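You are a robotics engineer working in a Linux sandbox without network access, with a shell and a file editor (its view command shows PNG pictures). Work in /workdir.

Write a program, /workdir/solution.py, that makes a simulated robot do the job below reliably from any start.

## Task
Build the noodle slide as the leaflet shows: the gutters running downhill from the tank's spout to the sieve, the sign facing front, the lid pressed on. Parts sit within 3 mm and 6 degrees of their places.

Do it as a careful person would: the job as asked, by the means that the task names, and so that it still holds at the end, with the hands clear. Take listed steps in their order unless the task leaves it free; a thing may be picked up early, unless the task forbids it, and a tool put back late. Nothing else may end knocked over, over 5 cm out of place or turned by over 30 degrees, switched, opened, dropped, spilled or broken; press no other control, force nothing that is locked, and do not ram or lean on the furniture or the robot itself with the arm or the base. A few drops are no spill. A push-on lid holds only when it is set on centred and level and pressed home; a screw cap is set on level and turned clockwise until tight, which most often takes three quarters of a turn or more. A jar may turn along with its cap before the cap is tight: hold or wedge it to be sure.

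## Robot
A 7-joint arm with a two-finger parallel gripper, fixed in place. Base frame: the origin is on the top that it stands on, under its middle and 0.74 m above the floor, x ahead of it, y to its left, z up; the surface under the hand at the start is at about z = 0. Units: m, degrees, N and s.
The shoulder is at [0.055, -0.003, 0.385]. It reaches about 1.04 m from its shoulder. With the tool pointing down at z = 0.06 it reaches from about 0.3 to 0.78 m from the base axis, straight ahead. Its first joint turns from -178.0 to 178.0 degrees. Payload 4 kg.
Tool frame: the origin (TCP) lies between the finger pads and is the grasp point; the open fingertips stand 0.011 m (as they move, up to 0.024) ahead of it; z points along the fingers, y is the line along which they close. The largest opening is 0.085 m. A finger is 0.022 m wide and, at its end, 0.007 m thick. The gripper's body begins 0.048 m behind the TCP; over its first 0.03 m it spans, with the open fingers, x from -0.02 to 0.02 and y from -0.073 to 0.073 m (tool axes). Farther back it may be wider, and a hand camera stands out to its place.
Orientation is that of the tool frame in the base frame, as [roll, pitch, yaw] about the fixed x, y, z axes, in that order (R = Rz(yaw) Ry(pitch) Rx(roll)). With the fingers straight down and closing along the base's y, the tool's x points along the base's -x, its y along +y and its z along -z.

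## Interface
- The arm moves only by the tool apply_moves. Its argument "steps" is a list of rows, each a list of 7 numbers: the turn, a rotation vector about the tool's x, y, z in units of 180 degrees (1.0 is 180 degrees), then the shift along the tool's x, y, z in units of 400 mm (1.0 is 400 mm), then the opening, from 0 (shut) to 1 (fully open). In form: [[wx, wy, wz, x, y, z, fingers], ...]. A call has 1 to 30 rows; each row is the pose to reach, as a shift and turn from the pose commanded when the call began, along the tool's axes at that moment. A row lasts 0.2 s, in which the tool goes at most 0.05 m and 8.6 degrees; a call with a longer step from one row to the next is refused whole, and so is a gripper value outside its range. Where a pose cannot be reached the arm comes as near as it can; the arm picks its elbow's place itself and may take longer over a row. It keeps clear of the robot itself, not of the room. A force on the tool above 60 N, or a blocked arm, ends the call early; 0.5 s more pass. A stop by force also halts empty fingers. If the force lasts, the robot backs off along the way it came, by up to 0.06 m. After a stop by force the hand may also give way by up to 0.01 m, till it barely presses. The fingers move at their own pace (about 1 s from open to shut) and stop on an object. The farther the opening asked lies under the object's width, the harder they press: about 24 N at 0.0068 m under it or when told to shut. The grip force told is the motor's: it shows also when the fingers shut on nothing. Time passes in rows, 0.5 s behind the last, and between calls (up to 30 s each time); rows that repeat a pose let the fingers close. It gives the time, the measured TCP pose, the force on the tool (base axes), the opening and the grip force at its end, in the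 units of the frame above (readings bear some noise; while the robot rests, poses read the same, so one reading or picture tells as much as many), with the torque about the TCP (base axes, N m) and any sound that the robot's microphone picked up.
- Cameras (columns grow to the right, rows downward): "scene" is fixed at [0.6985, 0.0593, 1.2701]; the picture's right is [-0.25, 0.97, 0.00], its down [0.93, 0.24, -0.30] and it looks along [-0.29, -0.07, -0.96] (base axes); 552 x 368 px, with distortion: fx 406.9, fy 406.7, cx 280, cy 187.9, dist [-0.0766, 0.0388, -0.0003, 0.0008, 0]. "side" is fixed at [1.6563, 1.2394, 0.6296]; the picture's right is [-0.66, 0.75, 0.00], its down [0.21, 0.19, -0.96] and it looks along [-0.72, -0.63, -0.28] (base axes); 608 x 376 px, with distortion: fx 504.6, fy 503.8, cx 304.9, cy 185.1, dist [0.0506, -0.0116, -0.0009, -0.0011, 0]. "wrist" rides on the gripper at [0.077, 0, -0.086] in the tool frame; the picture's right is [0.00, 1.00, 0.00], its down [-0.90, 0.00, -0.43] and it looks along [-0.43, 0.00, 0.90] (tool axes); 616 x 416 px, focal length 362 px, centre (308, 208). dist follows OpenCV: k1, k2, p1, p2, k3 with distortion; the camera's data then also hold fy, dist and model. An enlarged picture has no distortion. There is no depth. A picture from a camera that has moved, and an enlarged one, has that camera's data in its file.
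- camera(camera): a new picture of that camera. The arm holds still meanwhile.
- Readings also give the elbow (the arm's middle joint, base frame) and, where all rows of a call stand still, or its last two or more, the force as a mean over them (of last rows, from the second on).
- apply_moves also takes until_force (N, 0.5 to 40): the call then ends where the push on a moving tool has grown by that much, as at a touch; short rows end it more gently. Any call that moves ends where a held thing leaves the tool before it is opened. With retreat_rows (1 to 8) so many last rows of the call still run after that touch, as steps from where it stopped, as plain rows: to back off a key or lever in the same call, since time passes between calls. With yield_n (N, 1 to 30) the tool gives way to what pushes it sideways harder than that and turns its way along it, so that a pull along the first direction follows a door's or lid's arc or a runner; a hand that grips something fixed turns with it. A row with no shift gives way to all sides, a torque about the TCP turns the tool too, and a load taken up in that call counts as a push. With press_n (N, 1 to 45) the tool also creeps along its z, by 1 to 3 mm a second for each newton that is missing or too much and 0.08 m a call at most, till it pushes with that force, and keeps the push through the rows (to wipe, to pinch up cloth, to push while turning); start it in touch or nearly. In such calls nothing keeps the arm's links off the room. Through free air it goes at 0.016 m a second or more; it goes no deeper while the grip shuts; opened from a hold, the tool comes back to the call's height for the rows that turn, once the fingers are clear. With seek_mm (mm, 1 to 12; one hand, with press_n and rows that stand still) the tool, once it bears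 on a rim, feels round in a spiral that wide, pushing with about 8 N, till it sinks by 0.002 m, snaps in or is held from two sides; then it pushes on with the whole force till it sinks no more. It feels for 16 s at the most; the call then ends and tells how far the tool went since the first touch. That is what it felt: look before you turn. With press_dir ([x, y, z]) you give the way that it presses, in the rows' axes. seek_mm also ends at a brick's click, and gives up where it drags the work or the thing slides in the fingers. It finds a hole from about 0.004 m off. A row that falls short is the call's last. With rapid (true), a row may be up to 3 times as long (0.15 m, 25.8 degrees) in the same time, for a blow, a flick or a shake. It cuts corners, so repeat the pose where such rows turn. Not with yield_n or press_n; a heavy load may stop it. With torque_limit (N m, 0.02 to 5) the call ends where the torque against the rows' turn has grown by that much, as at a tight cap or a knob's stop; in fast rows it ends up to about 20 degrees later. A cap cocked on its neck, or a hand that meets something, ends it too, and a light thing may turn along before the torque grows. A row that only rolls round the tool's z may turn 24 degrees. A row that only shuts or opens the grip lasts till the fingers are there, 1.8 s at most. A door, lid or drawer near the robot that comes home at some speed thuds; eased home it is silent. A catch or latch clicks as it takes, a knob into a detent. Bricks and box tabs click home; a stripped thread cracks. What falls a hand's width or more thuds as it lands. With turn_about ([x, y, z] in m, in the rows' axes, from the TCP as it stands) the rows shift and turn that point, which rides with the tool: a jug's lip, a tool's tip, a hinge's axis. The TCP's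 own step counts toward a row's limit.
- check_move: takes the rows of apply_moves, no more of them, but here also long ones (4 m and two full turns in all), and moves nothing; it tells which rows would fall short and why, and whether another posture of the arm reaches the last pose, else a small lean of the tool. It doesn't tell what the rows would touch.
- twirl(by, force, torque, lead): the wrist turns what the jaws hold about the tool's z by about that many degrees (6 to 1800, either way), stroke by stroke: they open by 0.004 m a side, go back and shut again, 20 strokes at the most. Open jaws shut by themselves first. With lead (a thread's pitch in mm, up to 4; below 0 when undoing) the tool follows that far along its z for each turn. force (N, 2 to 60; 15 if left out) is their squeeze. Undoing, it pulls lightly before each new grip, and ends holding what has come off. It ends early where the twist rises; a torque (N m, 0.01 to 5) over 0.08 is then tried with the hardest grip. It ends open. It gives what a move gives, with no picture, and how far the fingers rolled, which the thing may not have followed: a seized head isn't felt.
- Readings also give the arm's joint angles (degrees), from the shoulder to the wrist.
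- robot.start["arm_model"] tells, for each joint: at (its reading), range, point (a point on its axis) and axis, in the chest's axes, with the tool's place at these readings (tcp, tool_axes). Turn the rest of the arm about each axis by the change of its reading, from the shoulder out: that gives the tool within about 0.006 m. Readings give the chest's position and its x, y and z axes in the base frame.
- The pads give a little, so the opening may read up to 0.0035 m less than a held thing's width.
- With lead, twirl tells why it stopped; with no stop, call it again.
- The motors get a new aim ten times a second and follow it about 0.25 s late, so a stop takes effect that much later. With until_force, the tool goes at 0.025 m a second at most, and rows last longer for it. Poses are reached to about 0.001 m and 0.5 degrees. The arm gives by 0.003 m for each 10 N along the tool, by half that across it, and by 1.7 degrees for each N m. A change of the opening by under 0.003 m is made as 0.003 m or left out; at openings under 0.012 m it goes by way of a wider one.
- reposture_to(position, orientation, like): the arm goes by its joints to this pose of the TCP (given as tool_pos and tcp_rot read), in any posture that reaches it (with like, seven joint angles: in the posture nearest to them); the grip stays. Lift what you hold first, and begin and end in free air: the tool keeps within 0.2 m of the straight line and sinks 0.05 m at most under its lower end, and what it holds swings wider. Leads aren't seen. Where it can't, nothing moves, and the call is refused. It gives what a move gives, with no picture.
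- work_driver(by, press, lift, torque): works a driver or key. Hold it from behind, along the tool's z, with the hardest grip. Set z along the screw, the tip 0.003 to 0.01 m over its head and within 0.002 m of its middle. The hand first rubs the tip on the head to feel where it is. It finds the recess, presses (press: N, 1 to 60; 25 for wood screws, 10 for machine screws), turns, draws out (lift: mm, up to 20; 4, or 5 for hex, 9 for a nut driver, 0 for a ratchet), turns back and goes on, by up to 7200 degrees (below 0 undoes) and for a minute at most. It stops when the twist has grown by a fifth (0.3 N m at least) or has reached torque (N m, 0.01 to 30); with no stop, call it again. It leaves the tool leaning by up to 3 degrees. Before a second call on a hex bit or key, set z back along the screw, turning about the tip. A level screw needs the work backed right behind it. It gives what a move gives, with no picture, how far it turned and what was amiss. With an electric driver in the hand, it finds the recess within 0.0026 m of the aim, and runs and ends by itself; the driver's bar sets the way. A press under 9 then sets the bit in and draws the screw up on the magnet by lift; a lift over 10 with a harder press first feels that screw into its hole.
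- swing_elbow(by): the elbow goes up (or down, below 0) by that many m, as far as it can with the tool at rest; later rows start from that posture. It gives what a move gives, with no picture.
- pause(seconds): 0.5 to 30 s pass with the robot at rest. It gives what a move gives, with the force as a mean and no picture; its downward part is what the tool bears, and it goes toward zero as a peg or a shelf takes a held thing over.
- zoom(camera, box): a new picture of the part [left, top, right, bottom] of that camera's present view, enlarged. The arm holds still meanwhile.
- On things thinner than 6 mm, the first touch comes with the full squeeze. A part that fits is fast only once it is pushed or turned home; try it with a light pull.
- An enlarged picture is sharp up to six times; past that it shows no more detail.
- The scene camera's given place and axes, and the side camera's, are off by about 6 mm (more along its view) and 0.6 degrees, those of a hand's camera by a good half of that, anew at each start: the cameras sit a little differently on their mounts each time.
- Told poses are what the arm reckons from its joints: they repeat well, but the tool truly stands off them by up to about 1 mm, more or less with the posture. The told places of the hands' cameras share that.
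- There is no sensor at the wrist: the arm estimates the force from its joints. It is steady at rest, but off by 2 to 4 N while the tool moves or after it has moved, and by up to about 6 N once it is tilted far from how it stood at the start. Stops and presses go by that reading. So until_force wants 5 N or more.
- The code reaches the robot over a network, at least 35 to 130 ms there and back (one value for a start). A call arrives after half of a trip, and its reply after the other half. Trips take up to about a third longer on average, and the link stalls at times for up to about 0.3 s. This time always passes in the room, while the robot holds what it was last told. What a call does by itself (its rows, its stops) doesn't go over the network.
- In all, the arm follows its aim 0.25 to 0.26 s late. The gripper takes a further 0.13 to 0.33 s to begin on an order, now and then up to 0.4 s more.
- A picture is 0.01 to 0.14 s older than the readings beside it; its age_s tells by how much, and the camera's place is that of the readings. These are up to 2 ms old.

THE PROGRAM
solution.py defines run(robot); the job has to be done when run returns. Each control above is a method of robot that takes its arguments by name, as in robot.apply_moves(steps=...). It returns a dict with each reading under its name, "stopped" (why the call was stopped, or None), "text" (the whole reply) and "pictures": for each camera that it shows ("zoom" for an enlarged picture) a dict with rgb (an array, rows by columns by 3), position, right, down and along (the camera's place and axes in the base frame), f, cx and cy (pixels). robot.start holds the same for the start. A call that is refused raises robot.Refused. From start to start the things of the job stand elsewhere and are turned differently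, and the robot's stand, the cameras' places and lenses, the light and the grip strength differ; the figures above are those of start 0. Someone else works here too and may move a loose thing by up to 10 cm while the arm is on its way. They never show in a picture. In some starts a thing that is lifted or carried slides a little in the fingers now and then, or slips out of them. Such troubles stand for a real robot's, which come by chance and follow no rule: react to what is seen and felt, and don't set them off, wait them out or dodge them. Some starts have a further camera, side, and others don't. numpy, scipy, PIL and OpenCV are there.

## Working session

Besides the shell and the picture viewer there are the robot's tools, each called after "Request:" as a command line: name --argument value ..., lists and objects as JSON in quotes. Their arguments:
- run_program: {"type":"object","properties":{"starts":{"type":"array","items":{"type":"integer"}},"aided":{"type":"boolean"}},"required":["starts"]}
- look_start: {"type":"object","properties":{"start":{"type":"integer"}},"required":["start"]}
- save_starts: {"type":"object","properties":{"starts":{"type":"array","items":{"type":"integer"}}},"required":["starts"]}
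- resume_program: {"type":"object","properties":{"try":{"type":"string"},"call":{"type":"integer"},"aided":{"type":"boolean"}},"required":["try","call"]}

Start 0 reads:
time: 0.0
tool_pos: [0.2927, -0.4548, 0.3166]
tcp_rot: [-180.0, 0.0, 180.0]
contact_force: [0.0, 0.0, 0.0]
moment: [0.0, 0.0, 0.0]
finger_gap: 0.0851
grip_force: 0.0
joint angles: [-61.3, 31.3, 3.0, 80.7, -1.7, 68.0, -115.6]
elbow: [0.161, -0.1949, 0.7441]
chest position: [-0.0001, -0.0001, 0.3848]
chest axes: [[1.0, 0.0004, 0.0], [-0.0004, 1.0, 0.0], [0.0, 0.0, 1.0]]
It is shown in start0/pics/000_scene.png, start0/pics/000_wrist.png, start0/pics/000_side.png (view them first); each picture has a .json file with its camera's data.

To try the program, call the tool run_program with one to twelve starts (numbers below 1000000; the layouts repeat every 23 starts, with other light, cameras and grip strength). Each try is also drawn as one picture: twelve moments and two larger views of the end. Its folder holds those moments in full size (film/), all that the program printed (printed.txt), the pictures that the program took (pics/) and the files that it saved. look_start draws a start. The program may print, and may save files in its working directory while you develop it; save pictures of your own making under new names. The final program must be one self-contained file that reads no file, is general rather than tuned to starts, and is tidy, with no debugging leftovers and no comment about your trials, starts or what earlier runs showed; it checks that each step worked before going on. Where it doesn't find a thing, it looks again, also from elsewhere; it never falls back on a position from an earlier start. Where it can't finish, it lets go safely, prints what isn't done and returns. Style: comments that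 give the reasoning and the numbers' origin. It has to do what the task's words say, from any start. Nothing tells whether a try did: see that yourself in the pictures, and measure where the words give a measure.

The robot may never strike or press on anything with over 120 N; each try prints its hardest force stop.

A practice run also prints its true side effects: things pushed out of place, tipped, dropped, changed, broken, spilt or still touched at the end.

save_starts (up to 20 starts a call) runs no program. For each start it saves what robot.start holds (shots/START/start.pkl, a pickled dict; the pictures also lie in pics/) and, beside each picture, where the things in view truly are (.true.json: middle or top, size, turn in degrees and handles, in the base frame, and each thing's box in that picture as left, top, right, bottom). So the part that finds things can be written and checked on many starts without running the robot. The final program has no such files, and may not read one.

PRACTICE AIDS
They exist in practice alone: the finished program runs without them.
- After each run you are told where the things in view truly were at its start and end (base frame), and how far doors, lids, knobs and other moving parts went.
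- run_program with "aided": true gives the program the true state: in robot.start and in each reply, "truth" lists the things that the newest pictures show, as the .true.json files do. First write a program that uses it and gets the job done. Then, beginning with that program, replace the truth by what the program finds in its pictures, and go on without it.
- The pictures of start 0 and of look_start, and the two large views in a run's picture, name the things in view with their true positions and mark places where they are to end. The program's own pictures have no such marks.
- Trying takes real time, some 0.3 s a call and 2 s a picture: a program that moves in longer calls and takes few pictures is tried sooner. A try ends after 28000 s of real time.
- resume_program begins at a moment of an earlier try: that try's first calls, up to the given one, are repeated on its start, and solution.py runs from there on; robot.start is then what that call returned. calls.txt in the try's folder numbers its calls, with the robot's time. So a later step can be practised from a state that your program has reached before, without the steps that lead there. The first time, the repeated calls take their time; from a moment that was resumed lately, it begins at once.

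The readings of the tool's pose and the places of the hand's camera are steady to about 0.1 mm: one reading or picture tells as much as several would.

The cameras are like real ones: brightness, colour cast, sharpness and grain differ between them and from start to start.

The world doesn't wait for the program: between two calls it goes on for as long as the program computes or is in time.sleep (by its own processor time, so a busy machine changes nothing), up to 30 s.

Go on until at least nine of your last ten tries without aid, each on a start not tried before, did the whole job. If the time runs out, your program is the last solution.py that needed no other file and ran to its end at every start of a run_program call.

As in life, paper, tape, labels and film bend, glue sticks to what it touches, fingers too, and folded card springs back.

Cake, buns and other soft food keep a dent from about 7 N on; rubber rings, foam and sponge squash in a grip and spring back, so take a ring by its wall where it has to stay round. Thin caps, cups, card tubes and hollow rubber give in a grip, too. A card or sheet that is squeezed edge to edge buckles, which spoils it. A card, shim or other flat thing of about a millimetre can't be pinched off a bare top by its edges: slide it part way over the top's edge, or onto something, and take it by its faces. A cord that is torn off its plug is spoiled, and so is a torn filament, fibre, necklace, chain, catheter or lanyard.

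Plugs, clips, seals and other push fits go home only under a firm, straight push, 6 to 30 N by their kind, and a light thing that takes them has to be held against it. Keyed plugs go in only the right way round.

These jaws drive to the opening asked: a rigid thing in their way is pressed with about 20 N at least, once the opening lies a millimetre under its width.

```bash
cd /workdir; ls -laR . | head -50; for f in start0/pics/*.json; do echo $f; cat $f; echo; done; nproc; free -g; python3 -V; pip list 2>/dev/null
```

```text
.:
total 16
drwxr-xr-x  4 agent agent 4096 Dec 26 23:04 .
drwxr-xr-x 22 root  root  4096 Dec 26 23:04 ..
drwxr-xr-x  2 agent agent 4096 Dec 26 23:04 pics
drwxr-xr-x  3 agent agent 4096 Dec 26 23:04 start0

./pics:
total 8
drwxr-xr-x 2 agent agent 4096 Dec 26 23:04 .
drwxr-xr-x 4 agent agent 4096 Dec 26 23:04 ..

./start0:
total 12
drwxr-xr-x 3 agent agent 4096 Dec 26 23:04 .
drwxr-xr-x 4 agent agent 4096 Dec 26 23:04 ..
drwxr-xr-x 2 agent agent 4096 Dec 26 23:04 pics

./start0/pics:
total 968
drwxr-xr-x 2 agent agent   4096 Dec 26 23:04 .
drwxr-xr-x 3 agent agent   4096 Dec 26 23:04 ..
-rw-r--r-- 1 agent agent    276 Jan  1  1970 000_scene.json
-rw-r--r-- 1 agent agent 292356 Jan  1  1970 000_scene.png
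-rw-r--r-- 1 agent agent    276 Jan  1  1970 000_side.json
-rw-r--r-- 1 agent agent 348587 Jan  1  1970 000_side.png
-rw-r--r-- 1 agent agent    196 Jan  1  1970 000_wrist.json
-rw-r--r-- 1 agent agent 320961 Jan  1  1970 000_wrist.png
start0/pics/000_scene.json
{"position": [0.6985, 0.0593, 1.2701], "right": [-0.2469, 0.969, 0.0], "down": [0.9258, 0.2359, -0.2954], "along": [-0.2862, -0.0729, -0.9554], "f": 406.9, "cx": 280.0, "cy": 187.9, "fy": 406.7, "dist": [-0.0766, 0.0388, -0.0003, 0.0008, 0], "model": "radial", "age_s": 0.095}
start0/pics/000_side.json
{"position": [1.6563, 1.2394, 0.6296], "right": [-0.6607, 0.7506, 0.0], "down": [0.2132, 0.1877, -0.9588], "along": [-0.7197, -0.6335, -0.284], "f": 504.6, "cx": 304.9, "cy": 185.1, "fy": 503.8, "dist": [0.0506, -0.0116, -0.0009, -0.0011, 0], "model": "radial", "age_s": 0.08}
start0/pics/000_wrist.json
{"position": [0.2161, -0.4558, 0.402], "right": [0.0007, 1.0, 0.0002], "down": [0.9021, -0.0008, 0.4316], "along": [0.4316, -0.0001, -0.9021], "f": 361.9, "cx": 308.0, "cy": 208.0, "age_s": 0.096}
2
               total        used        free      shared  buff/cache   available
Mem:               3           0           3           0           0           3
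Swap:              0           0           0
Python 3.13.15
```

View /workdir/start0/pics/000_scene.png

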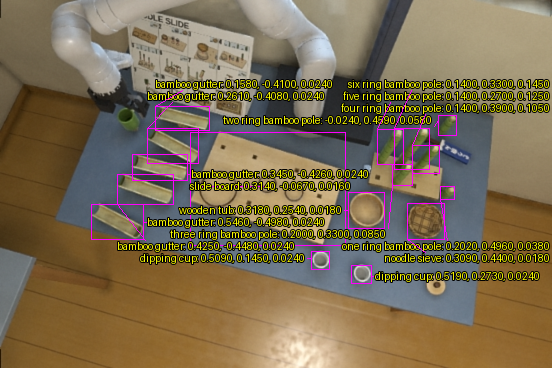

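View /workdir/start0/pics/000_wrist.png

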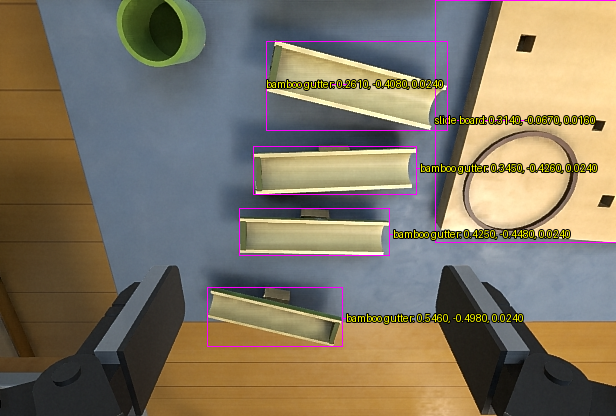

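View /workdir/start0/pics/000_side.png

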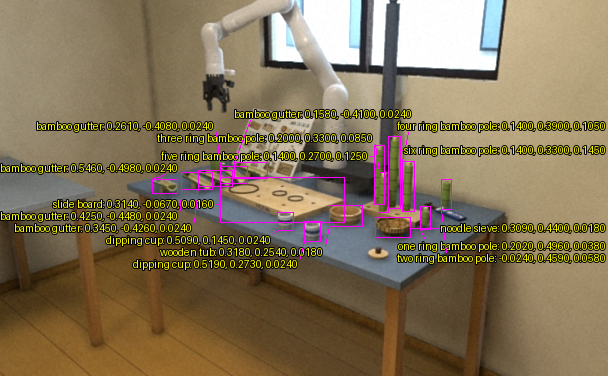

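Request:
save_starts --starts '[0,1,2,3,4,5,6,7,8,9,10,11]'

```text
shots/0: start.pkl, pics/000_scene.true.json, pics/000_wrist.true.json, pics/000_side.true.json
shots/1: start.pkl, pics/000_scene.true.json, pics/000_wrist.true.json, pics/000_side.true.json
shots/2: start.pkl, pics/000_scene.true.json, pics/000_wrist.true.json, pics/000_side.true.json
shots/3: start.pkl, pics/000_scene.true.json, pics/000_wrist.true.json, pics/000_side.true.json
shots/4: start.pkl, pics/000_scene.true.json, pics/000_wrist.true.json, pics/000_side.true.json
shots/5: start.pkl, pics/000_scene.true.json, pics/000_wrist.true.json, pics/000_side.true.json
shots/6: start.pkl, pics/000_scene.true.json, pics/000_wrist.true.json, pics/000_side.true.json
shots/7: start.pkl, pics/000_scene.true.json, pics/000_wrist.true.json, pics/000_side.true.json
shots/8: start.pkl, pics/000_scene.true.json, pics/000_wrist.true.json, pics/000_side.true.json
shots/9: start.pkl, pics/000_scene.true.json, pics/000_wrist.true.json, pics/000_side.true.json
shots/10: start.pkl, pics/000_scene.true.json, pics/000_wrist.true.json, pics/000_side.true.json
shots/11: start.pkl, pics/000_scene.true.json, pics/000_wrist.true.json, pics/000_side.true.json
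```

Request:
look_start --start 1

```text
time: 0.0
tool_pos: [0.4879, 0.1641, 0.3425]
tcp_rot: [180.0, 0.0, -179.9]
contact_force: [0.0, 0.0, 0.0]
moment: [0.0, 0.0, 0.0]
finger_gap: 0.0851
grip_force: 0.0
joint angles: [-7.1, 30.0, -44.0, 87.7, 21.5, 71.1, 140.0]
elbow: [0.2639, -0.033, 0.752]
chest position: [0.0002, -0.0, 0.3847]
chest axes: [[1.0, 0.0, 0.0], [0.0, 1.0, 0.0], [0.0, 0.0, 1.0]]
pictures: runs/002_start1/pics/000_scene.png, runs/002_start1/pics/000_wrist.png, runs/002_start1/pics/000_side.png
```

```bash
cd /workdir; ls -R shots/0 runs; cat shots/0/pics/000_scene.true.json; python3 -c "
import pickle
s=pickle.load(open('shots/0/start.pkl','rb'))
for k,v in s.items():
    if k=='pictures':
        for c,p in v.items(): print(c,{a:(b.shape if a=='rgb' else b) for a,b in p.items()})
    else: print(k,v)
"; python3 -c "import numpy,scipy,cv2,PIL;print(numpy.__version__,scipy.__version__,cv2.__version__,PIL.__version__)"; python3 -c "import matplotlib"; python3 -c "import sklearn"; python3 -c "import torch"; which gcc cc g++
```

```text
runs:
002_start1

runs/002_start1:
pics

runs/002_start1/pics:
000_scene.json
000_scene.png
000_side.json
000_side.png
000_wrist.json
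000_wrist.png

shots/0:
pics
start.pkl

shots/0/pics:
000_scene.json
000_scene.png
000_scene.true.json
000_side.json
000_side.png
000_side.true.json
000_wrist.json
000_wrist.png
000_wrist.true.json
{"time_s": 0.0, "things": [{"name": "slide board", "centre": [0.314, -0.067, 0.016], "size": [0.44, 0.255, 0.032], "yaw": 85.0, "tilt": 0, "foot_top_z": [0.0, 0.032], "box": [190, 132, 345, 245]}, {"name": "one ring bamboo pole", "centre": [0.202, 0.496, 0.038], "size": [0.029, 0.029, 0.075], "yaw": 119.0, "tilt": 0, "foot_top_z": [0.0, 0.075], "box": [440, 186, 454, 199]}, {"name": "two ring bamboo pole", "centre": [-0.024, 0.459, 0.058], "size": [0.029, 0.029, 0.115], "yaw": 28.0, "tilt": 0, "foot_top_z": [0.0, 0.115], "box": [438, 115, 456, 135]}, {"name": "three ring bamboo pole", "centre": [0.2, 0.33, 0.085], "size": [0.029, 0.029, 0.155], "yaw": 90.0, "tilt": 0, "foot_top_z": [0.007, 0.162], "box": [392, 164, 412, 185]}, {"name": "four ring bamboo pole", "centre": [0.14, 0.39, 0.105], "size": [0.029, 0.029, 0.195], "yaw": 90.0, "tilt": 0, "foot_top_z": [0.007, 0.202], "box": [412, 145, 439, 173]}, {"name": "five ring bamboo pole", "centre": [0.14, 0.27, 0.125], "size": [0.029, 0.029, 0.235], "yaw": 90.0, "tilt": 0, "foot_top_z": [0.007, 0.242], "box": [377, 129, 403, 164]}, {"name": "six ring bamboo pole", "centre": [0.14, 0.33, 0.145], "size": [0.029, 0.029, 0.275], "yaw": 90.0, "tilt": 0, "foot_top_z": [0.007, 0.282], "box": [394, 128, 429, 169]}, {"name": "bamboo gutter", "centre": [0.546, -0.498, 0.024], "size": [0.171, 0.044, 0.048], "yaw": -102.0, "tilt": 0, "foot_top_z": [0.0, 0.048], "box": [91, 204, 143, 239]}, {"name": "bamboo gutter", "centre": [0.425, -0.448, 0.024], "size": [0.171, 0.044, 0.048], "yaw": 86.0, "tilt": 0, "foot_top_z": [0.0, 0.048], "box": [117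, 174, 173, 204]}, {"name": "bamboo gutter", "centre": [0.345, -0.426, 0.024], "size": [0.171, 0.044, 0.048], "yaw": 90.0, "tilt": 0, "foot_top_z": [0.0, 0.048], "box": [132, 154, 187, 180]}, {"name": "bamboo gutter", "centre": [0.261, -0.408, 0.024], "size": [0.171, 0.044, 0.048], "yaw": 76.0, "tilt": 0, "foot_top_z": [0.0, 0.048], "box": [147, 128, 198, 163]}, {"name": "bamboo gutter", "centre": [0.158, -0.41, 0.024], "size": [0.171, 0.044, 0.048], "yaw": 91.0, "tilt": 0, "foot_top_z": [0.0, 0.048], "box": [155, 106, 209, 130]}, {"name": "wooden tub", "centre": [0.318, 0.254, 0.018], "size": [0.11, 0.11, 0.036], "yaw": 75.0, "tilt": 0, "foot_top_z": [0.0, 0.036], "box": [348, 192, 384, 228]}, {"name": "noodle sieve", "centre": [0.309, 0.44, 0.018], "size": [0.112, 0.109, 0.036], "yaw": -7.0, "tilt": 0, "foot_top_z": [0.0, 0.036], "box": [407, 203, 444, 239]}, {"name": "dipping cup", "centre": [0.509, 0.145, 0.024], "size": [0.049, 0.049, 0.048], "yaw": 45.0, "tilt": 0, "foot_top_z": [0.0, 0.048], "box": [311, 251, 329, 269]}, {"name": "dipping cup", "centre": [0.519, 0.273, 0.024], "size": [0.049, 0.049, 0.048], "yaw": 122.0, "tilt": 0, "foot_top_z": [0.0, 0.048], "box": [351, 265, 371, 283]}]}stopped None
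text time: 0.0
tool_pos: [0.2927, -0.4548, 0.3166]
tcp_rot: [-180.0, 0.0, 180.0]
contact_force: [0.0, 0.0, 0.0]
moment: [0.0, 0.0, 0.0]
finger_gap: 0.0851
grip_force: 0.0
joint angles: [-61.3, 31.3, 3.0, 80.7, -1.7, 68.0, -115.6]
elbow: [0.161, -0.1949, 0.7441]
chest position: [-0.0001, -0.0001, 0.3848]
chest axes: [[1.0, 0.0004, 0.0], [-0.0004, 1.0, 0.0], [0.0, 0.0, 1.0]]
time 0.0
tool_pos [0.2927, -0.4548, 0.3166]
tcp_rot [-180.0, 0.0, 180.0]
contact_force [0.0, 0.0, 0.0]
moment [0.0, 0.0, 0.0]
finger_gap 0.0851
grip_force 0.0
joint angles [-61.3, 31.3, 3.0, 80.7, -1.7, 68.0, -115.6]
elbow [0.161, -0.1949, 0.7441]
chest position [-0.0001, -0.0001, 0.3848]
chest axes [[1.0, 0.0004, 0.0], [-0.0004, 1.0, 0.0], [0.0, 0.0, 1.0]]
scene {'position': array([0.6985, 0.0593, 1.2701]), 'right': array([-0.2469,  0.969 ,  0.    ]), 'down': array([ 0.9258,  0.2359, -0.2954]), 'along': array([-0.2862, -0.0729, -0.9554]), 'f': 406.9, 'cx': 280.0, 'cy': 187.9, 'fy': 406.7, 'dist': array([-0.0766,  0.0388, -0.0003,  0.0008,  0.    ]), 'model': 'radial', 'age_s': 0.095, 'rgb': (368, 552, 3)}
wrist {'position': array([ 0.2161, -0.4558,  0.402 ]), 'right': array([7.e-04, 1.e+00, 2.e-04]), 'down': array([ 9.021e-01, -8.000e-04,  4.316e-01]), 'along': array([ 4.316e-01, -1.000e-04, -9.021e-01]), 'f': 361.9, 'cx': 308.0, 'cy': 208.0, 'age_s': 0.096, 'rgb': (416, 616, 3)}
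side {'position': array([1.6563, 1.2394, 0.6296]), 'right': array([-0.6607,  0.7506,  0.    ]), 'down': array([ 0.2132,  0.1877, -0.9588]), 'along': array([-0.7197, -0.6335, -0.284 ]), 'f': 504.6, 'cx': 304.9, 'cy': 185.1, 'fy': 503.8, 'dist': array([ 0.0506, -0.0116, -0.0009, -0.0011,  0.    ]), 'model': 'radial', 'age_s': 0.08, 'rgb': (376, 608, 3)}
arm_model {'at': [-61.28, 31.34, 2.97, 80.7, -1.66, 67.96, -115.55], 'range': [[-175.0, 175.0], [-126.0, 126.0], [-175.0, 175.0], [2.0, 145.0], [-175.0, 175.0], [-117.0, 117.0], [-175.0, 175.0]], 'point': [[0.06, 0.0, -0.1283], [0.0553, -0.0026, 0.0], [0.1023, -0.1016, 0.1797], [0.1606, -0.1947, 0.3592], [0.2497, -0.3663, 0.281], [0.2922, -0.4548, 0.2414], [0.2924, -0.4549, 0.0739]], 'axis': [[0.0, 0.0, 1.0], [0.877, 0.4805, 0.0], [-0.2499, 0.4561, -0.8541], [0.8971, 0.4411, -0.0269], [-0.4, 0.8365, 0.3745], [0.9021, 0.4314, 0.0], [-0.0003, 0.0008, 1.0]], 'slides': [False, False, False, False, False, False, False], 'tcp': [0.2924, -0.455, -0.0681], 'tool_axes': [[-1.0, -0.0001, -0.0003], [-0.0001, 1.0, -0.0008], [0.0003, -0.0008, -1.0]]}
2.3.5 1.16.1 4.12.0 12.3.0Traceback (most recent call last):
  File "<string>", line 1, in <module>
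    import matplotlib
ModuleNotFoundError: No module named 'matplotlib'
Traceback (most recent call last):
  File "<string>", line 1, in <module>
    import sklearn
ModuleNotFoundError: No module named 'sklearn'
Traceback (most recent call last):
  File "<string>", line 1, in <module>
    import torch
ModuleNotFoundError: No module named 'torch'
which: no gcc in (/usr/local/sbin:/usr/local/bin:/usr/sbin:/usr/bin:/sbin:/bin)
which: no cc in (/usr/local/sbin:/usr/local/bin:/usr/sbin:/usr/bin:/sbin:/bin)
which: no g++ in (/usr/local/sbin:/usr/local/bin:/usr/sbin:/usr/bin:/sbin:/bin)
```

View /workdir/runs/002_start1/pics/000_scene.png

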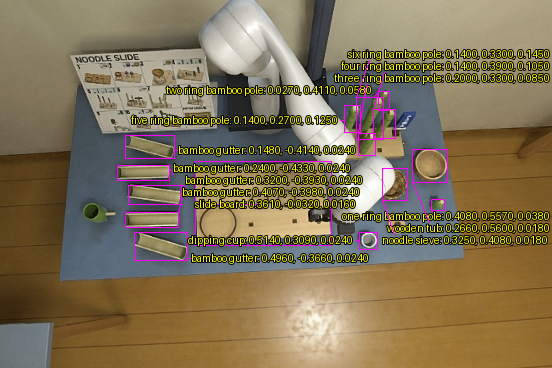

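View /workdir/runs/002_start1/pics/000_wrist.png

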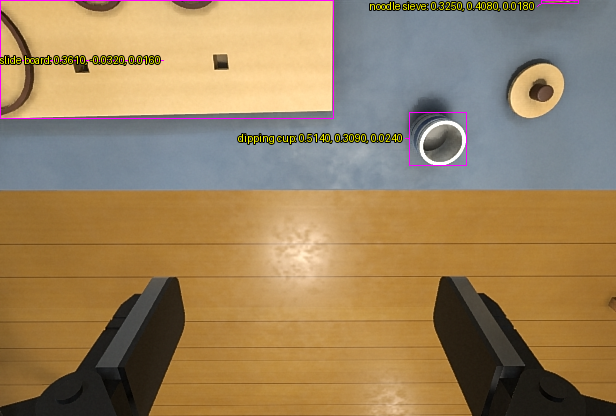

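```bash
cd /workdir; mkdir -p dev view; cat > dev/montage.py <<'E'
import sys,cv2,numpy as np
def montage(files,out,cols=3,scale=1.0):
    ims=[cv2.imread(f) if isinstance(f,str) else f for f in files]
    ims=[i for i in ims if i is not None]
    ims=[cv2.resize(i,None,fx=scale,fy=scale,interpolation=cv2.INTER_CUBIC if scale>1 else cv2.INTER_AREA) for i in ims]
    h=max(i.shape[0] for i in ims);w=max(i.shape[1] for i in ims)
    rows=(len(ims)+cols-1)//cols
    M=np.zeros((rows*h,cols*w,3),np.uint8)
    for k,i in enumerate(ims):
        M[k//cols*h:k//cols*h+i.shape[0],k%cols*w:k%cols*w+i.shape[1]]=i
    cv2.imwrite(out,M)
if __name__=='__main__':
    montage(sys.argv[4:],sys.argv[1],int(sys.argv[2]),float(sys.argv[3]))
E
python3 dev/montage.py view/m1.png 3 1 shots/{0,1,2,3,4,5,6,7,8,9,10,11}/pics/000_scene.png
python3 - <<'E'
import json,glob
for s in range(12):
    names={}
    for c in ['scene','wrist','side']:
        try: t=json.load(open(f'/workdir/shots/{s}/pics/000_{c}.true.json'))
        except: continue
        for th in t['things']: names[(th['name'],tuple(th['centre']))]=th
    print(s,len(names),sorted(set(n for n,_ in names)))
E
```

```text
0 16 ['bamboo gutter', 'dipping cup', 'five ring bamboo pole', 'four ring bamboo pole', 'noodle sieve', 'one ring bamboo pole', 'six ring bamboo pole', 'slide board', 'three ring bamboo pole', 'two ring bamboo pole', 'wooden tub']
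1 16 ['bamboo gutter', 'dipping cup', 'five ring bamboo pole', 'four ring bamboo pole', 'noodle sieve', 'one ring bamboo pole', 'six ring bamboo pole', 'slide board', 'three ring bamboo pole', 'two ring bamboo pole', 'wooden tub']
2 16 ['bamboo gutter', 'dipping cup', 'five ring bamboo pole', 'four ring bamboo pole', 'noodle sieve', 'one ring bamboo pole', 'six ring bamboo pole', 'slide board', 'three ring bamboo pole', 'two ring bamboo pole', 'wooden tub']
3 16 ['bamboo gutter', 'dipping cup', 'five ring bamboo pole', 'four ring bamboo pole', 'noodle sieve', 'one ring bamboo pole', 'six ring bamboo pole', 'slide board', 'three ring bamboo pole', 'two ring bamboo pole', 'wooden tub']
4 16 ['bamboo gutter', 'dipping cup', 'five ring bamboo pole', 'four ring bamboo pole', 'noodle sieve', 'one ring bamboo pole', 'six ring bamboo pole', 'slide board', 'three ring bamboo pole', 'two ring bamboo pole', 'wooden tub']
5 16 ['bamboo gutter', 'dipping cup', 'five ring bamboo pole', 'four ring bamboo pole', 'noodle sieve', 'one ring bamboo pole', 'six ring bamboo pole', 'slide board', 'three ring bamboo pole', 'two ring bamboo pole', 'wooden tub']
6 16 ['bamboo gutter', 'dipping cup', 'five ring bamboo pole', 'four ring bamboo pole', 'noodle sieve', 'one ring bamboo pole', 'six ring bamboo pole', 'slide board', 'three ring bamboo pole', 'two ring bamboo pole', 'wooden tub']
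7 16 ['bamboo gutter', 'dipping cup', 'five ring bamboo pole', 'four ring bamboo pole', 'noodle sieve', 'one ring bamboo pole', 'six ring bamboo pole', 'slide board', 'three ring bamboo pole', 'two ring bamboo pole', 'wooden tub']
8 16 ['bamboo gutter', 'dipping cup', 'five ring bamboo pole', 'four ring bamboo pole', 'noodle sieve', 'one ring bamboo pole', 'six ring bamboo pole', 'slide board', 'three ring bamboo pole', 'two ring bamboo pole', 'wooden tub']
9 16 ['bamboo gutter', 'dipping cup', 'five ring bamboo pole', 'four ring bamboo pole', 'noodle sieve', 'one ring bamboo pole', 'six ring bamboo pole', 'slide board', 'three ring bamboo pole', 'two ring bamboo pole', 'wooden tub']
10 16 ['bamboo gutter', 'dipping cup', 'five ring bamboo pole', 'four ring bamboo pole', 'noodle sieve', 'one ring bamboo pole', 'six ring bamboo pole', 'slide board', 'three ring bamboo pole', 'two ring bamboo pole', 'wooden tub']
11 16 ['bamboo gutter', 'dipping cup', 'five ring bamboo pole', 'four ring bamboo pole', 'noodle sieve', 'one ring bamboo pole', 'six ring bamboo pole', 'slide board', 'three ring bamboo pole', 'two ring bamboo pole', 'wooden tub']
```

View /workdir/view/m1.png

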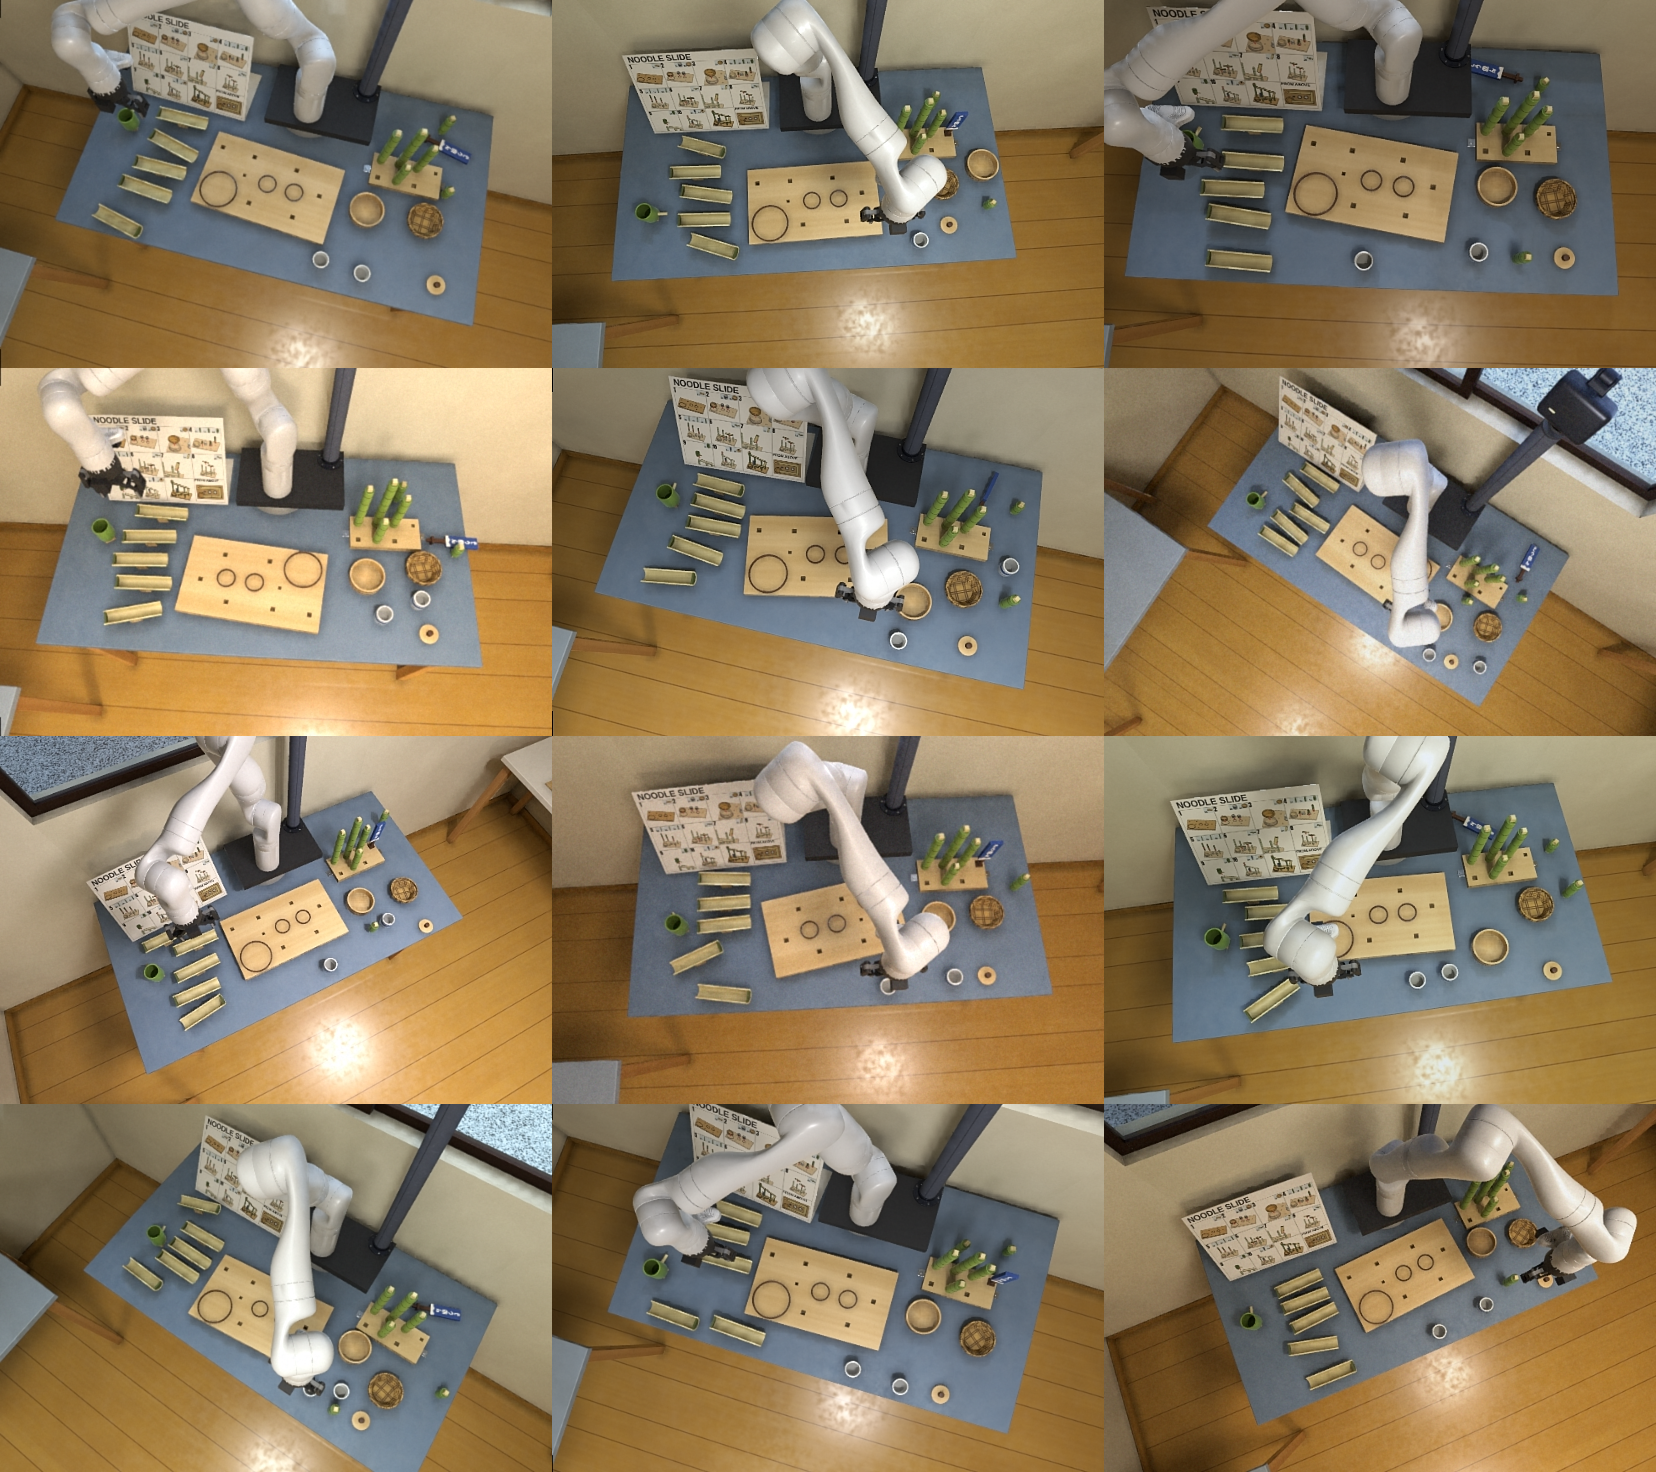

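```bash
cd /workdir; cat > dev/base.py <<'E'
import numpy as np, cv2, pickle
from scipy.spatial.transform import Rotation as Rot
def rot_of(r): return Rot.from_euler('xyz', r, degrees=True).as_matrix()
def down(yaw):
    return Rot.from_euler('xyz',[180,0,yaw],degrees=True).as_matrix()
class Arm:
    def __init__(s,robot):
        s.r=robot; s.last=robot.start; s.p=np.array(s.last['tool_pos']); s.R=rot_of(s.last['tcp_rot']); s.g=1.0; s.n=0
    def go(s,p,R=None,g=None,step=0.045,ang=8,**kw):
        p=np.array(p,float); R=s.R if R is None else R; g=s.g if g is None else g
        while True:
            d=s.R.T@(p-s.p); w=Rot.from_matrix(s.R.T@R).as_rotvec()
            n=int(max(1,np.ceil(np.linalg.norm(d)/step),np.ceil(np.degrees(np.linalg.norm(w))/ang)))
            m=min(n,30)
            rows=[list(w*k/n/np.pi)+list(d*k/n/0.4)+[g] for k in range(1,m+1)]
            s.last=s.r.apply_moves(steps=[[float(x) for x in r] for r in rows],**kw)
            s.p=s.p+s.R@d*m/n; s.R=s.R@Rot.from_rotvec(w*m/n).as_matrix(); s.g=g
            if s.last['stopped']:
                print('stopped',s.last['text']); s.p=np.array(s.last['tool_pos']); s.R=rot_of(s.last['tcp_rot']); break
            if m==n: break
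        return s.last
    def save(s,res,name):
        pickle.dump(res,open(name+'.pkl','wb'))
E
cat dev/base.py > solution.py; cat >> solution.py <<'E'
def run(robot):
    a=Arm(robot)
    r=robot.zoom(camera='scene',box=[65,40,225,140]); print(r['text']); print({k:v for k,v in r['pictures']['zoom'].items() if k!='rgb'})
    r=a.go([0.45,-0.1,0.4]); print(r['text'], r['pictures'].keys())
    r=a.go([0.25,-0.38,0.4],down(270)); print(r['text'])
    r=a.go([0.20,-0.38,0.35],down(359)); print(r['text'])
    r=robot.camera(camera='wrist'); print(r['text'])
    for y in (0,104,208):
      for x in (100,260):
        r=robot.zoom(camera='wrist',box=[x,y,x+256,y+173])
    print({k:v for k,v in r['pictures']['zoom'].items() if k!='rgb'}, r['pictures']['zoom']['rgb'].shape)
E
```

```text
(no output)
```

Request:
run_program --starts '[1]'

```text
start 1: the program ran to its end; ended at 7 s after 11 calls; force stops 0; side effects: none; picture: runs/003_start1/film.png
truly, at the start (base frame, m): slide board middle [0.361, -0.032, 0.016], turned 91.0 degrees; one ring bamboo pole middle [0.408, 0.557, 0.038], turned 135.0 degrees; two ring bamboo pole middle [0.027, 0.411, 0.058], turned -106.0 degrees; three ring bamboo pole middle [0.2, 0.33, 0.085], turned 90.0 degrees; four ring bamboo pole middle [0.14, 0.39, 0.105], turned 90.0 degrees; five ring bamboo pole middle [0.14, 0.27, 0.125], turned 90.0 degrees; six ring bamboo pole middle [0.14, 0.33, 0.145], turned 90.0 degrees; bamboo gutter middle [0.496, -0.366, 0.024], turned -109.0 degrees; bamboo gutter middle [0.407, -0.398, 0.024], turned 89.0 degrees; bamboo gutter middle [0.32, -0.393, 0.024], turned 80.0 degrees; bamboo gutter middle [0.24, -0.433, 0.024], turned 90.0 degrees; bamboo gutter middle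 [0.148, -0.414, 0.024], turned -110.0 degrees; wooden tub middle [0.266, 0.56, 0.018], turned 85.0 degrees; noodle sieve middle [0.325, 0.408, 0.018], turned 62.0 degrees; dipping cup middle [0.151, 0.155, 0.024], turned -163.0 degrees; dipping cup middle [0.514, 0.309, 0.024], turned -145.0 degrees
truly, at the end (base frame, m): slide board middle [0.361, -0.032, 0.016], turned 91.0 degrees; one ring bamboo pole middle [0.408, 0.557, 0.038], turned 135.0 degrees; two ring bamboo pole middle [0.027, 0.411, 0.058], turned -106.0 degrees; three ring bamboo pole middle [0.2, 0.33, 0.085], turned 90.0 degrees; four ring bamboo pole middle [0.14, 0.39, 0.105], turned 90.0 degrees; five ring bamboo pole middle [0.14, 0.27, 0.125], turned 90.0 degrees; six ring bamboo pole middle [0.14, 0.33, 0.145], turned 90.0 degrees; bamboo gutter middle [0.496, -0.366, 0.024], turned -109.0 degrees; bamboo gutter middle [0.407, -0.398, 0.024], turned 89.0 degrees; bamboo gutter middle [0.32, -0.393, 0.024], turned 80.0 degrees; bamboo gutter middle [0.24, -0.433, 0.024], turned 90.0 degrees; bamboo gutter middle [0.148, -0.414, 0.024], turned -110.0 degrees; wooden tub middle [0.266, 0.56, 0.018], turned 85.0 degrees; noodle sieve middle [0.325, 0.408, 0.018], turned 62.0 degrees; dipping cup middle [0.151, 0.155, 0.024], turned -163.0 degrees; dipping cup middle [0.514, 0.309, 0.024], turned -145.0 degrees
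3.31 times; it has an f, cx and cy of its own
{'position': array([0.6517, 0.0181, 1.2451]), 'right': array([0.0534, 0.9986, 0.    ]), 'down': array([ 0.9644, -0.0515, -0.2595]), 'along': array([-0.2591,  0.0138, -0.9658]), 'f': 1239.0, 'cx': 734.8, 'cy': 518.4, 'age_s': 0.063}
time: 2.8
tool_pos: [0.4496, -0.0994, 0.399]
tcp_rot: [180.0, 0.0, -179.9]
contact_force: [-1.0, 0.0, -0.2]
moment: [0.06, -0.07, 0.03]
finger_gap: 0.0851
grip_force: 0.1
joint angles: [-54.3, 22.5, -56.9, 90.7, 19.2, 77.3, 175.3]
elbow: [0.144, -0.1309, 0.7758]
joints allow a turn about the tool's z of: [360.0, -40.0]
chest position: [0.0002, -0.0, 0.3847]
chest axes: [[1.0, 0.0, 0.0], [0.0, 1.0, 0.0], [0.0, 0.0, 1.0]] dict_keys([])
time: 4.8
tool_pos: [0.3767, -0.201, 0.3989]
tcp_rot: [-179.8, 0.3, -147.4]
contact_force: [-1.4, -0.6, 1.1]
moment: [0.13, -0.29, 0.11]
finger_gap: 0.0851
grip_force: 0.1
joint angles: [-73.0, 66.5, -123.4, 95.6, 60.0, 117.3, 175.3]
elbow: [0.158, -0.3712, 0.5579]
out of reach, approached as far as the arm can: row 5 (row 5: joint 6, 7 at its end (1 is at the shoulder); short by 0.019 m and 5.0 degrees)
joints allow a turn about the tool's z of: [360.0, 0.0]
chest position: [0.0002, -0.0, 0.3847]
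chest axes: [[1.0, -0.0001, 0.0], [0.0001, 1.0, 0.0], [0.0, 0.0, 1.0]]
time: 6.3
tool_pos: [0.3758, -0.1995, 0.3987]
tcp_rot: [-179.8, 0.2, -146.9]
contact_force: [-1.3, -0.4, 0.3]
moment: [0.09, -0.22, 0.19]
finger_gap: 0.0851
grip_force: 0.1
joint angles: [-72.9, 66.4, -123.4, 95.8, 59.8, 117.3, 175.5]
elbow: [0.158, -0.3712, 0.5579]
out of reach, approached as far as the arm can: row 1 (row 1: joint 6, 7 at its end (1 is at the shoulder); short by 0.005 m and 7.0 degrees)
joints allow a turn about the tool's z of: [360.0, 0.0]
chest position: [0.0002, -0.0, 0.3847]
chest axes: [[1.0, 0.0, 0.0], [0.0, 1.0, 0.0], [0.0, 0.0, 1.0]]
taken
{'position': array([ 0.3124, -0.2411,  0.4838]), 'right': array([-0.5472,  0.8369, -0.0055]), 'down': array([0.7527, 0.4951, 0.4338]), 'along': array([ 0.3658,  0.2333, -0.9009]), 'f': 870.2, 'cx': 115.6, 'cy': 0.0, 'age_s': 0.021} (416, 616, 3)
```

```bash
cd /workdir; ls runs/003_start1 runs/003_start1/*/; cat runs/003_start1/calls.txt; head -20 runs/003_start1/printed.txt
```

```text
runs/003_start1:
calls.txt
film
film.png
pics
printed.txt
solution.py

runs/003_start1/film/:
00_0s.png
01_0s.png
02_0s.png
03_6s.png
04_6s.png
05_6s.png
06_6s.png
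07_6s.png
08_6s.png
09_7s.png
10_7s.png
11_7s.png

runs/003_start1/pics/:
000_scene.json
000_scene.png
000_side.json
000_side.png
000_wrist.json
000_wrist.png
001_zoom.json
001_zoom.png
006_wrist.json
006_wrist.png
007_zoom.json
007_zoom.png
008_zoom.json
008_zoom.png
009_zoom.json
009_zoom.png
010_zoom.json
010_zoom.png
011_zoom.json
011_zoom.png
012_zoom.json
012_zoom.png
1 0.1 s zoom
2 2.8 s apply_moves
3 4.8 s apply_moves
4 6.3 s apply_moves
5 6.4 s camera
6 6.5 s zoom
7 6.6 s zoom
8 6.7 s zoom
9 6.8 s zoom
10 6.9 s zoom
11 7.0 s zoom
3.31 times; it has an f, cx and cy of its own
{'position': array([0.6517, 0.0181, 1.2451]), 'right': array([0.0534, 0.9986, 0.    ]), 'down': array([ 0.9644, -0.0515, -0.2595]), 'along': array([-0.2591,  0.0138, -0.9658]), 'f': 1239.0, 'cx': 734.8, 'cy': 518.4, 'age_s': 0.063}
time: 2.8
tool_pos: [0.4496, -0.0994, 0.399]
tcp_rot: [180.0, 0.0, -179.9]
contact_force: [-1.0, 0.0, -0.2]
moment: [0.06, -0.07, 0.03]
finger_gap: 0.0851
grip_force: 0.1
joint angles: [-54.3, 22.5, -56.9, 90.7, 19.2, 77.3, 175.3]
elbow: [0.144, -0.1309, 0.7758]
joints allow a turn about the tool's z of: [360.0, -40.0]
chest position: [0.0002, -0.0, 0.3847]
chest axes: [[1.0, 0.0, 0.0], [0.0, 1.0, 0.0], [0.0, 0.0, 1.0]] dict_keys([])
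time: 4.8
tool_pos: [0.3767, -0.201, 0.3989]
tcp_rot: [-179.8, 0.3, -147.4]
contact_force: [-1.4, -0.6, 1.1]
moment: [0.13, -0.29, 0.11]
finger_gap: 0.0851
```

```bash
cd /workdir; python3 dev/montage.py view/a.png 1 2.5 runs/003_start1/pics/001_zoom.png
```

```text
(no output)
```

View /workdir/view/a.png

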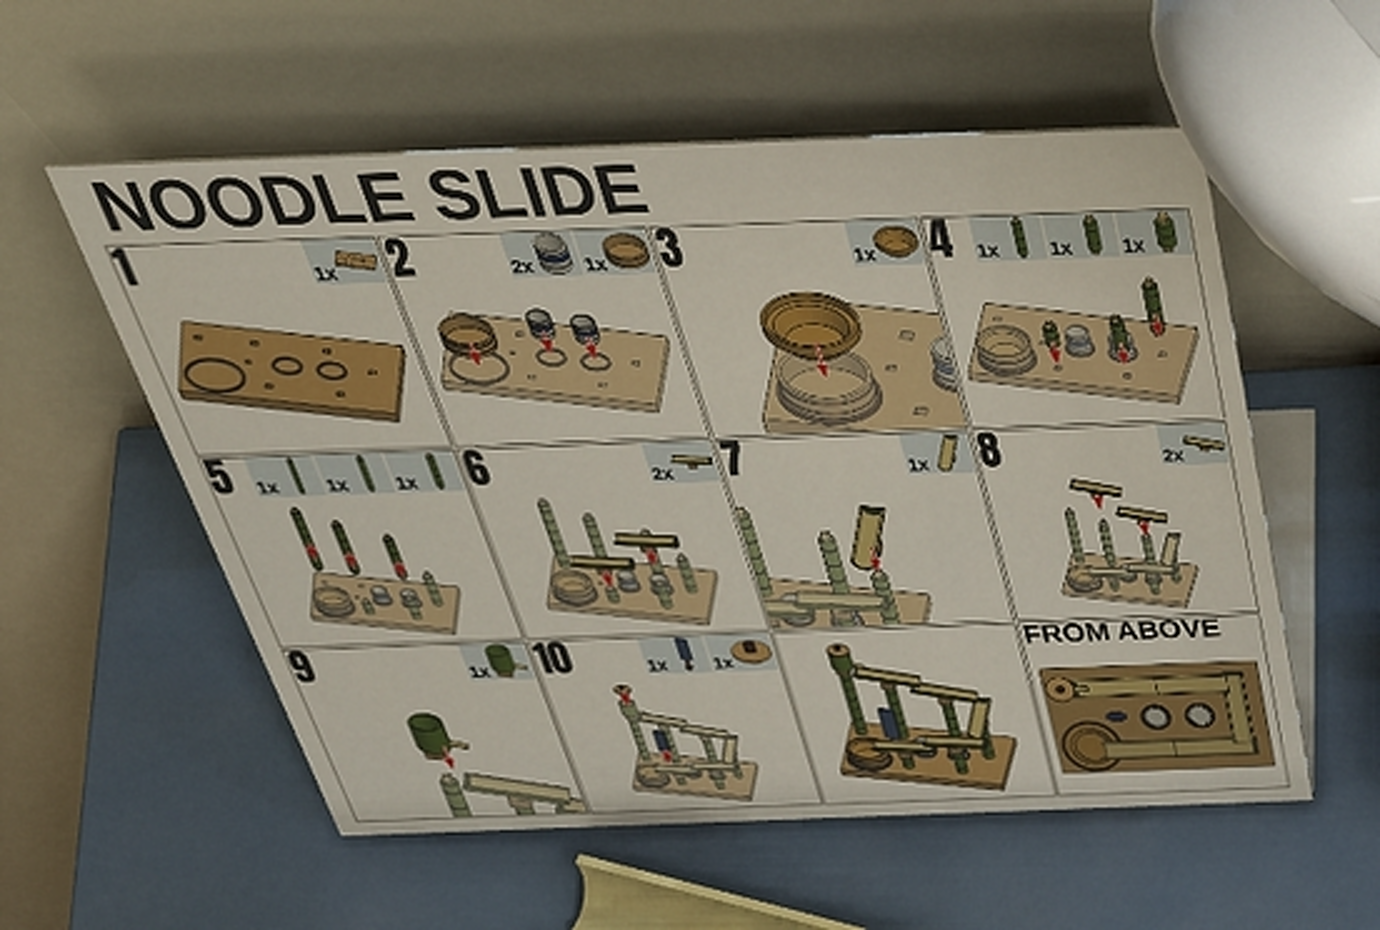

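```bash
cd /workdir; cat > dev/kin.py <<'E'
import numpy as np, pickle
from scipy.spatial.transform import Rotation as Rot
class Kin:
    def __init__(s,start):
        m=start['arm_model']; s.at=np.array(m['at']); s.pt=np.array(m['point']); s.ax=np.array(m['axis'])
        s.ax/=np.linalg.norm(s.ax,axis=1)[:,None]
        s.tcp=np.array(m['tcp']); s.R=np.array(m['tool_axes']).T; s.c=np.array(start['chest position']); s.C=np.array(start['chest axes']).T
        s.rng=np.array(m['range'])
    def fk(s,q):
        R=np.eye(3); t=np.zeros(3); P=[];A=[]
        for i in range(7):
            P.append(R@s.pt[i]+t); A.append(R@s.ax[i])
            Ri=Rot.from_rotvec(s.ax[i]*np.radians(q[i]-s.at[i])).as_matrix()
            t=t+R@(s.pt[i]-Ri@s.pt[i]); R=R@Ri
        return s.c+s.C@(R@s.tcp+t), s.C@R@s.R, s.c+np.array(P)@s.C.T, np.array(A)@s.C.T
if __name__=='__main__':
    np.set_printoptions(precision=4,suppress=True)
    for n in range(12):
        st=pickle.load(open(f'/workdir/shots/{n}/start.pkl','rb'))
        k=Kin(st); print(n,st['tool_pos'],st['tcp_rot'],st['joint angles'],st['chest position'])
        if n<12:
            p,R,P,A=k.fk(np.zeros(7)); print(p,P[0],P[1])
        if n==0: print(R,P,A,sep='\n')
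E
python3 dev/kin.py
```

```text
0 [0.2927, -0.4548, 0.3166] [-180.0, 0.0, 180.0] [-61.3, 31.3, 3.0, 80.7, -1.7, 68.0, -115.6] [-0.0001, -0.0001, 0.3848]
[0.0596 0.0012 1.4294] [ 0.0599 -0.0001  0.2565] [ 0.0599 -0.0054  0.3848]
[[-1.      0.0005 -0.0001]
 [-0.0005 -1.     -0.0001]
 [-0.0001 -0.0001  1.    ]]
[[ 0.0599 -0.0001  0.2565]
 [ 0.0599 -0.0054  0.3848]
 [ 0.0599 -0.0118  0.5952]
 [ 0.0599 -0.0054  0.8055]
 [ 0.0598  0.0009  1.014 ]
 [ 0.0598  0.0011  1.1199]
 [ 0.0597  0.0012  1.2874]]
[[ 0.      0.      1.    ]
 [-0.0004  1.      0.    ]
 [ 0.     -0.     -1.    ]
 [-0.0004  1.      0.    ]
 [ 0.0001  0.0001 -1.    ]
 [-0.0005  1.      0.0001]
 [ 0.0001  0.0001 -1.    ]]
1 [0.4879, 0.1641, 0.3425] [180.0, 0.0, -179.9] [-7.1, 30.0, -44.0, 87.7, 21.5, 71.1, 140.0] [0.0002, -0.0, 0.3847]
[0.06   0.0014 1.4293] [0.0602 0.     0.2564] [ 0.0602 -0.0053  0.3847]
2 [0.3437, -0.4209, 0.2949] [180.0, 0.0, -180.0] [-53.9, 32.1, 3.7, 83.6, -2.2, 64.3, -122.0] [-0.0001, -0.0001, 0.3849]
[0.06   0.0013 1.4295] [ 0.0599 -0.0001  0.2566] [ 0.06   -0.0055  0.3849]
3 [0.2647, -0.3758, 0.3635] [-180.0, 0.0, -179.9] [-58.6, 18.5, 4.1, 92.2, -1.4, 69.4, -116.9] [0.0, -0.0, 0.3848]
[0.0599 0.0013 1.4294] [0.06   0.     0.2565] [ 0.06   -0.0054  0.3848]
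4 [0.4871, 0.1172, 0.3266] [180.0, 0.0, -179.9] [-18.9, 32.3, -53.8, 92.3, 27.4, 69.6, 139.7] [0.0, -0.0002, 0.385]
[0.0599 0.0011 1.4296] [ 0.06   -0.0002  0.2567] [ 0.06   -0.0056  0.385 ]
5 [0.427, 0.1551, 0.3475] [179.9, 0.0, -179.9] [-10.8, 21.6, -45.7, 98.3, 16.6, 67.0, 140.6] [0.0001, -0.0001, 0.3847]
[0.0601 0.0014 1.4294] [ 0.0601 -0.0001  0.2564] [ 0.0601 -0.0055  0.3847]
6 [0.3154, -0.3345, 0.346] [180.0, 0.0, -179.9] [-50.1, 18.5, 3.6, 95.6, -1.2, 66.0, -125.8] [0.0, 0.0, 0.3847]
[0.06   0.0014 1.4294] [0.06   0.     0.2564] [ 0.06   -0.0053  0.3847]
7 [0.5295, 0.076, 0.3179] [180.0, 0.0, -179.9] [-23.3, 38.2, -55.8, 86.7, 32.3, 72.5, 143.4] [-0.0001, -0.0001, 0.3848]
[0.0599 0.0012 1.4295] [ 0.0599 -0.0001  0.2565] [ 0.0599 -0.0054  0.3848]
8 [0.5081, -0.1924, 0.3369] [180.0, 0.0, -180.0] [-0.5, 30.0, 36.8, 84.4, -18.4, 71.7, -140.6] [0.0, 0.0, 0.3849]
[0.0601 0.0016 1.4296] [0.06   0.     0.2566] [ 0.06   -0.0054  0.3849]
9 [0.5146, 0.1743, 0.3087] [-180.0, 0.0, -180.0] [-4.5, 35.4, -42.3, 85.5, 24.8, 68.6, 138.4] [0.0001, 0.0, 0.3847]
[0.06   0.0013 1.4294] [0.0601 0.     0.2564] [ 0.0601 -0.0054  0.3847]
10 [0.3377, -0.3315, 0.3293] [180.0, 0.0, 180.0] [-46.9, 20.8, 4.6, 95.4, -1.8, 63.8, -128.0] [-0.0, 0.0001, 0.3848]
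[0.06   0.0013 1.4295] [0.06   0.0001 0.2565] [ 0.06   -0.0053  0.3848]
11 [0.4925, 0.2613, 0.3258] [180.0, 0.0, -179.9] [15.6, 32.9, -25.9, 80.1, 14.6, 70.4, 137.3] [-0.0001, -0.0001, 0.3848]
[0.0599 0.0013 1.4295] [ 0.0599 -0.0001  0.2565] [ 0.0599 -0.0055  0.3848]
```

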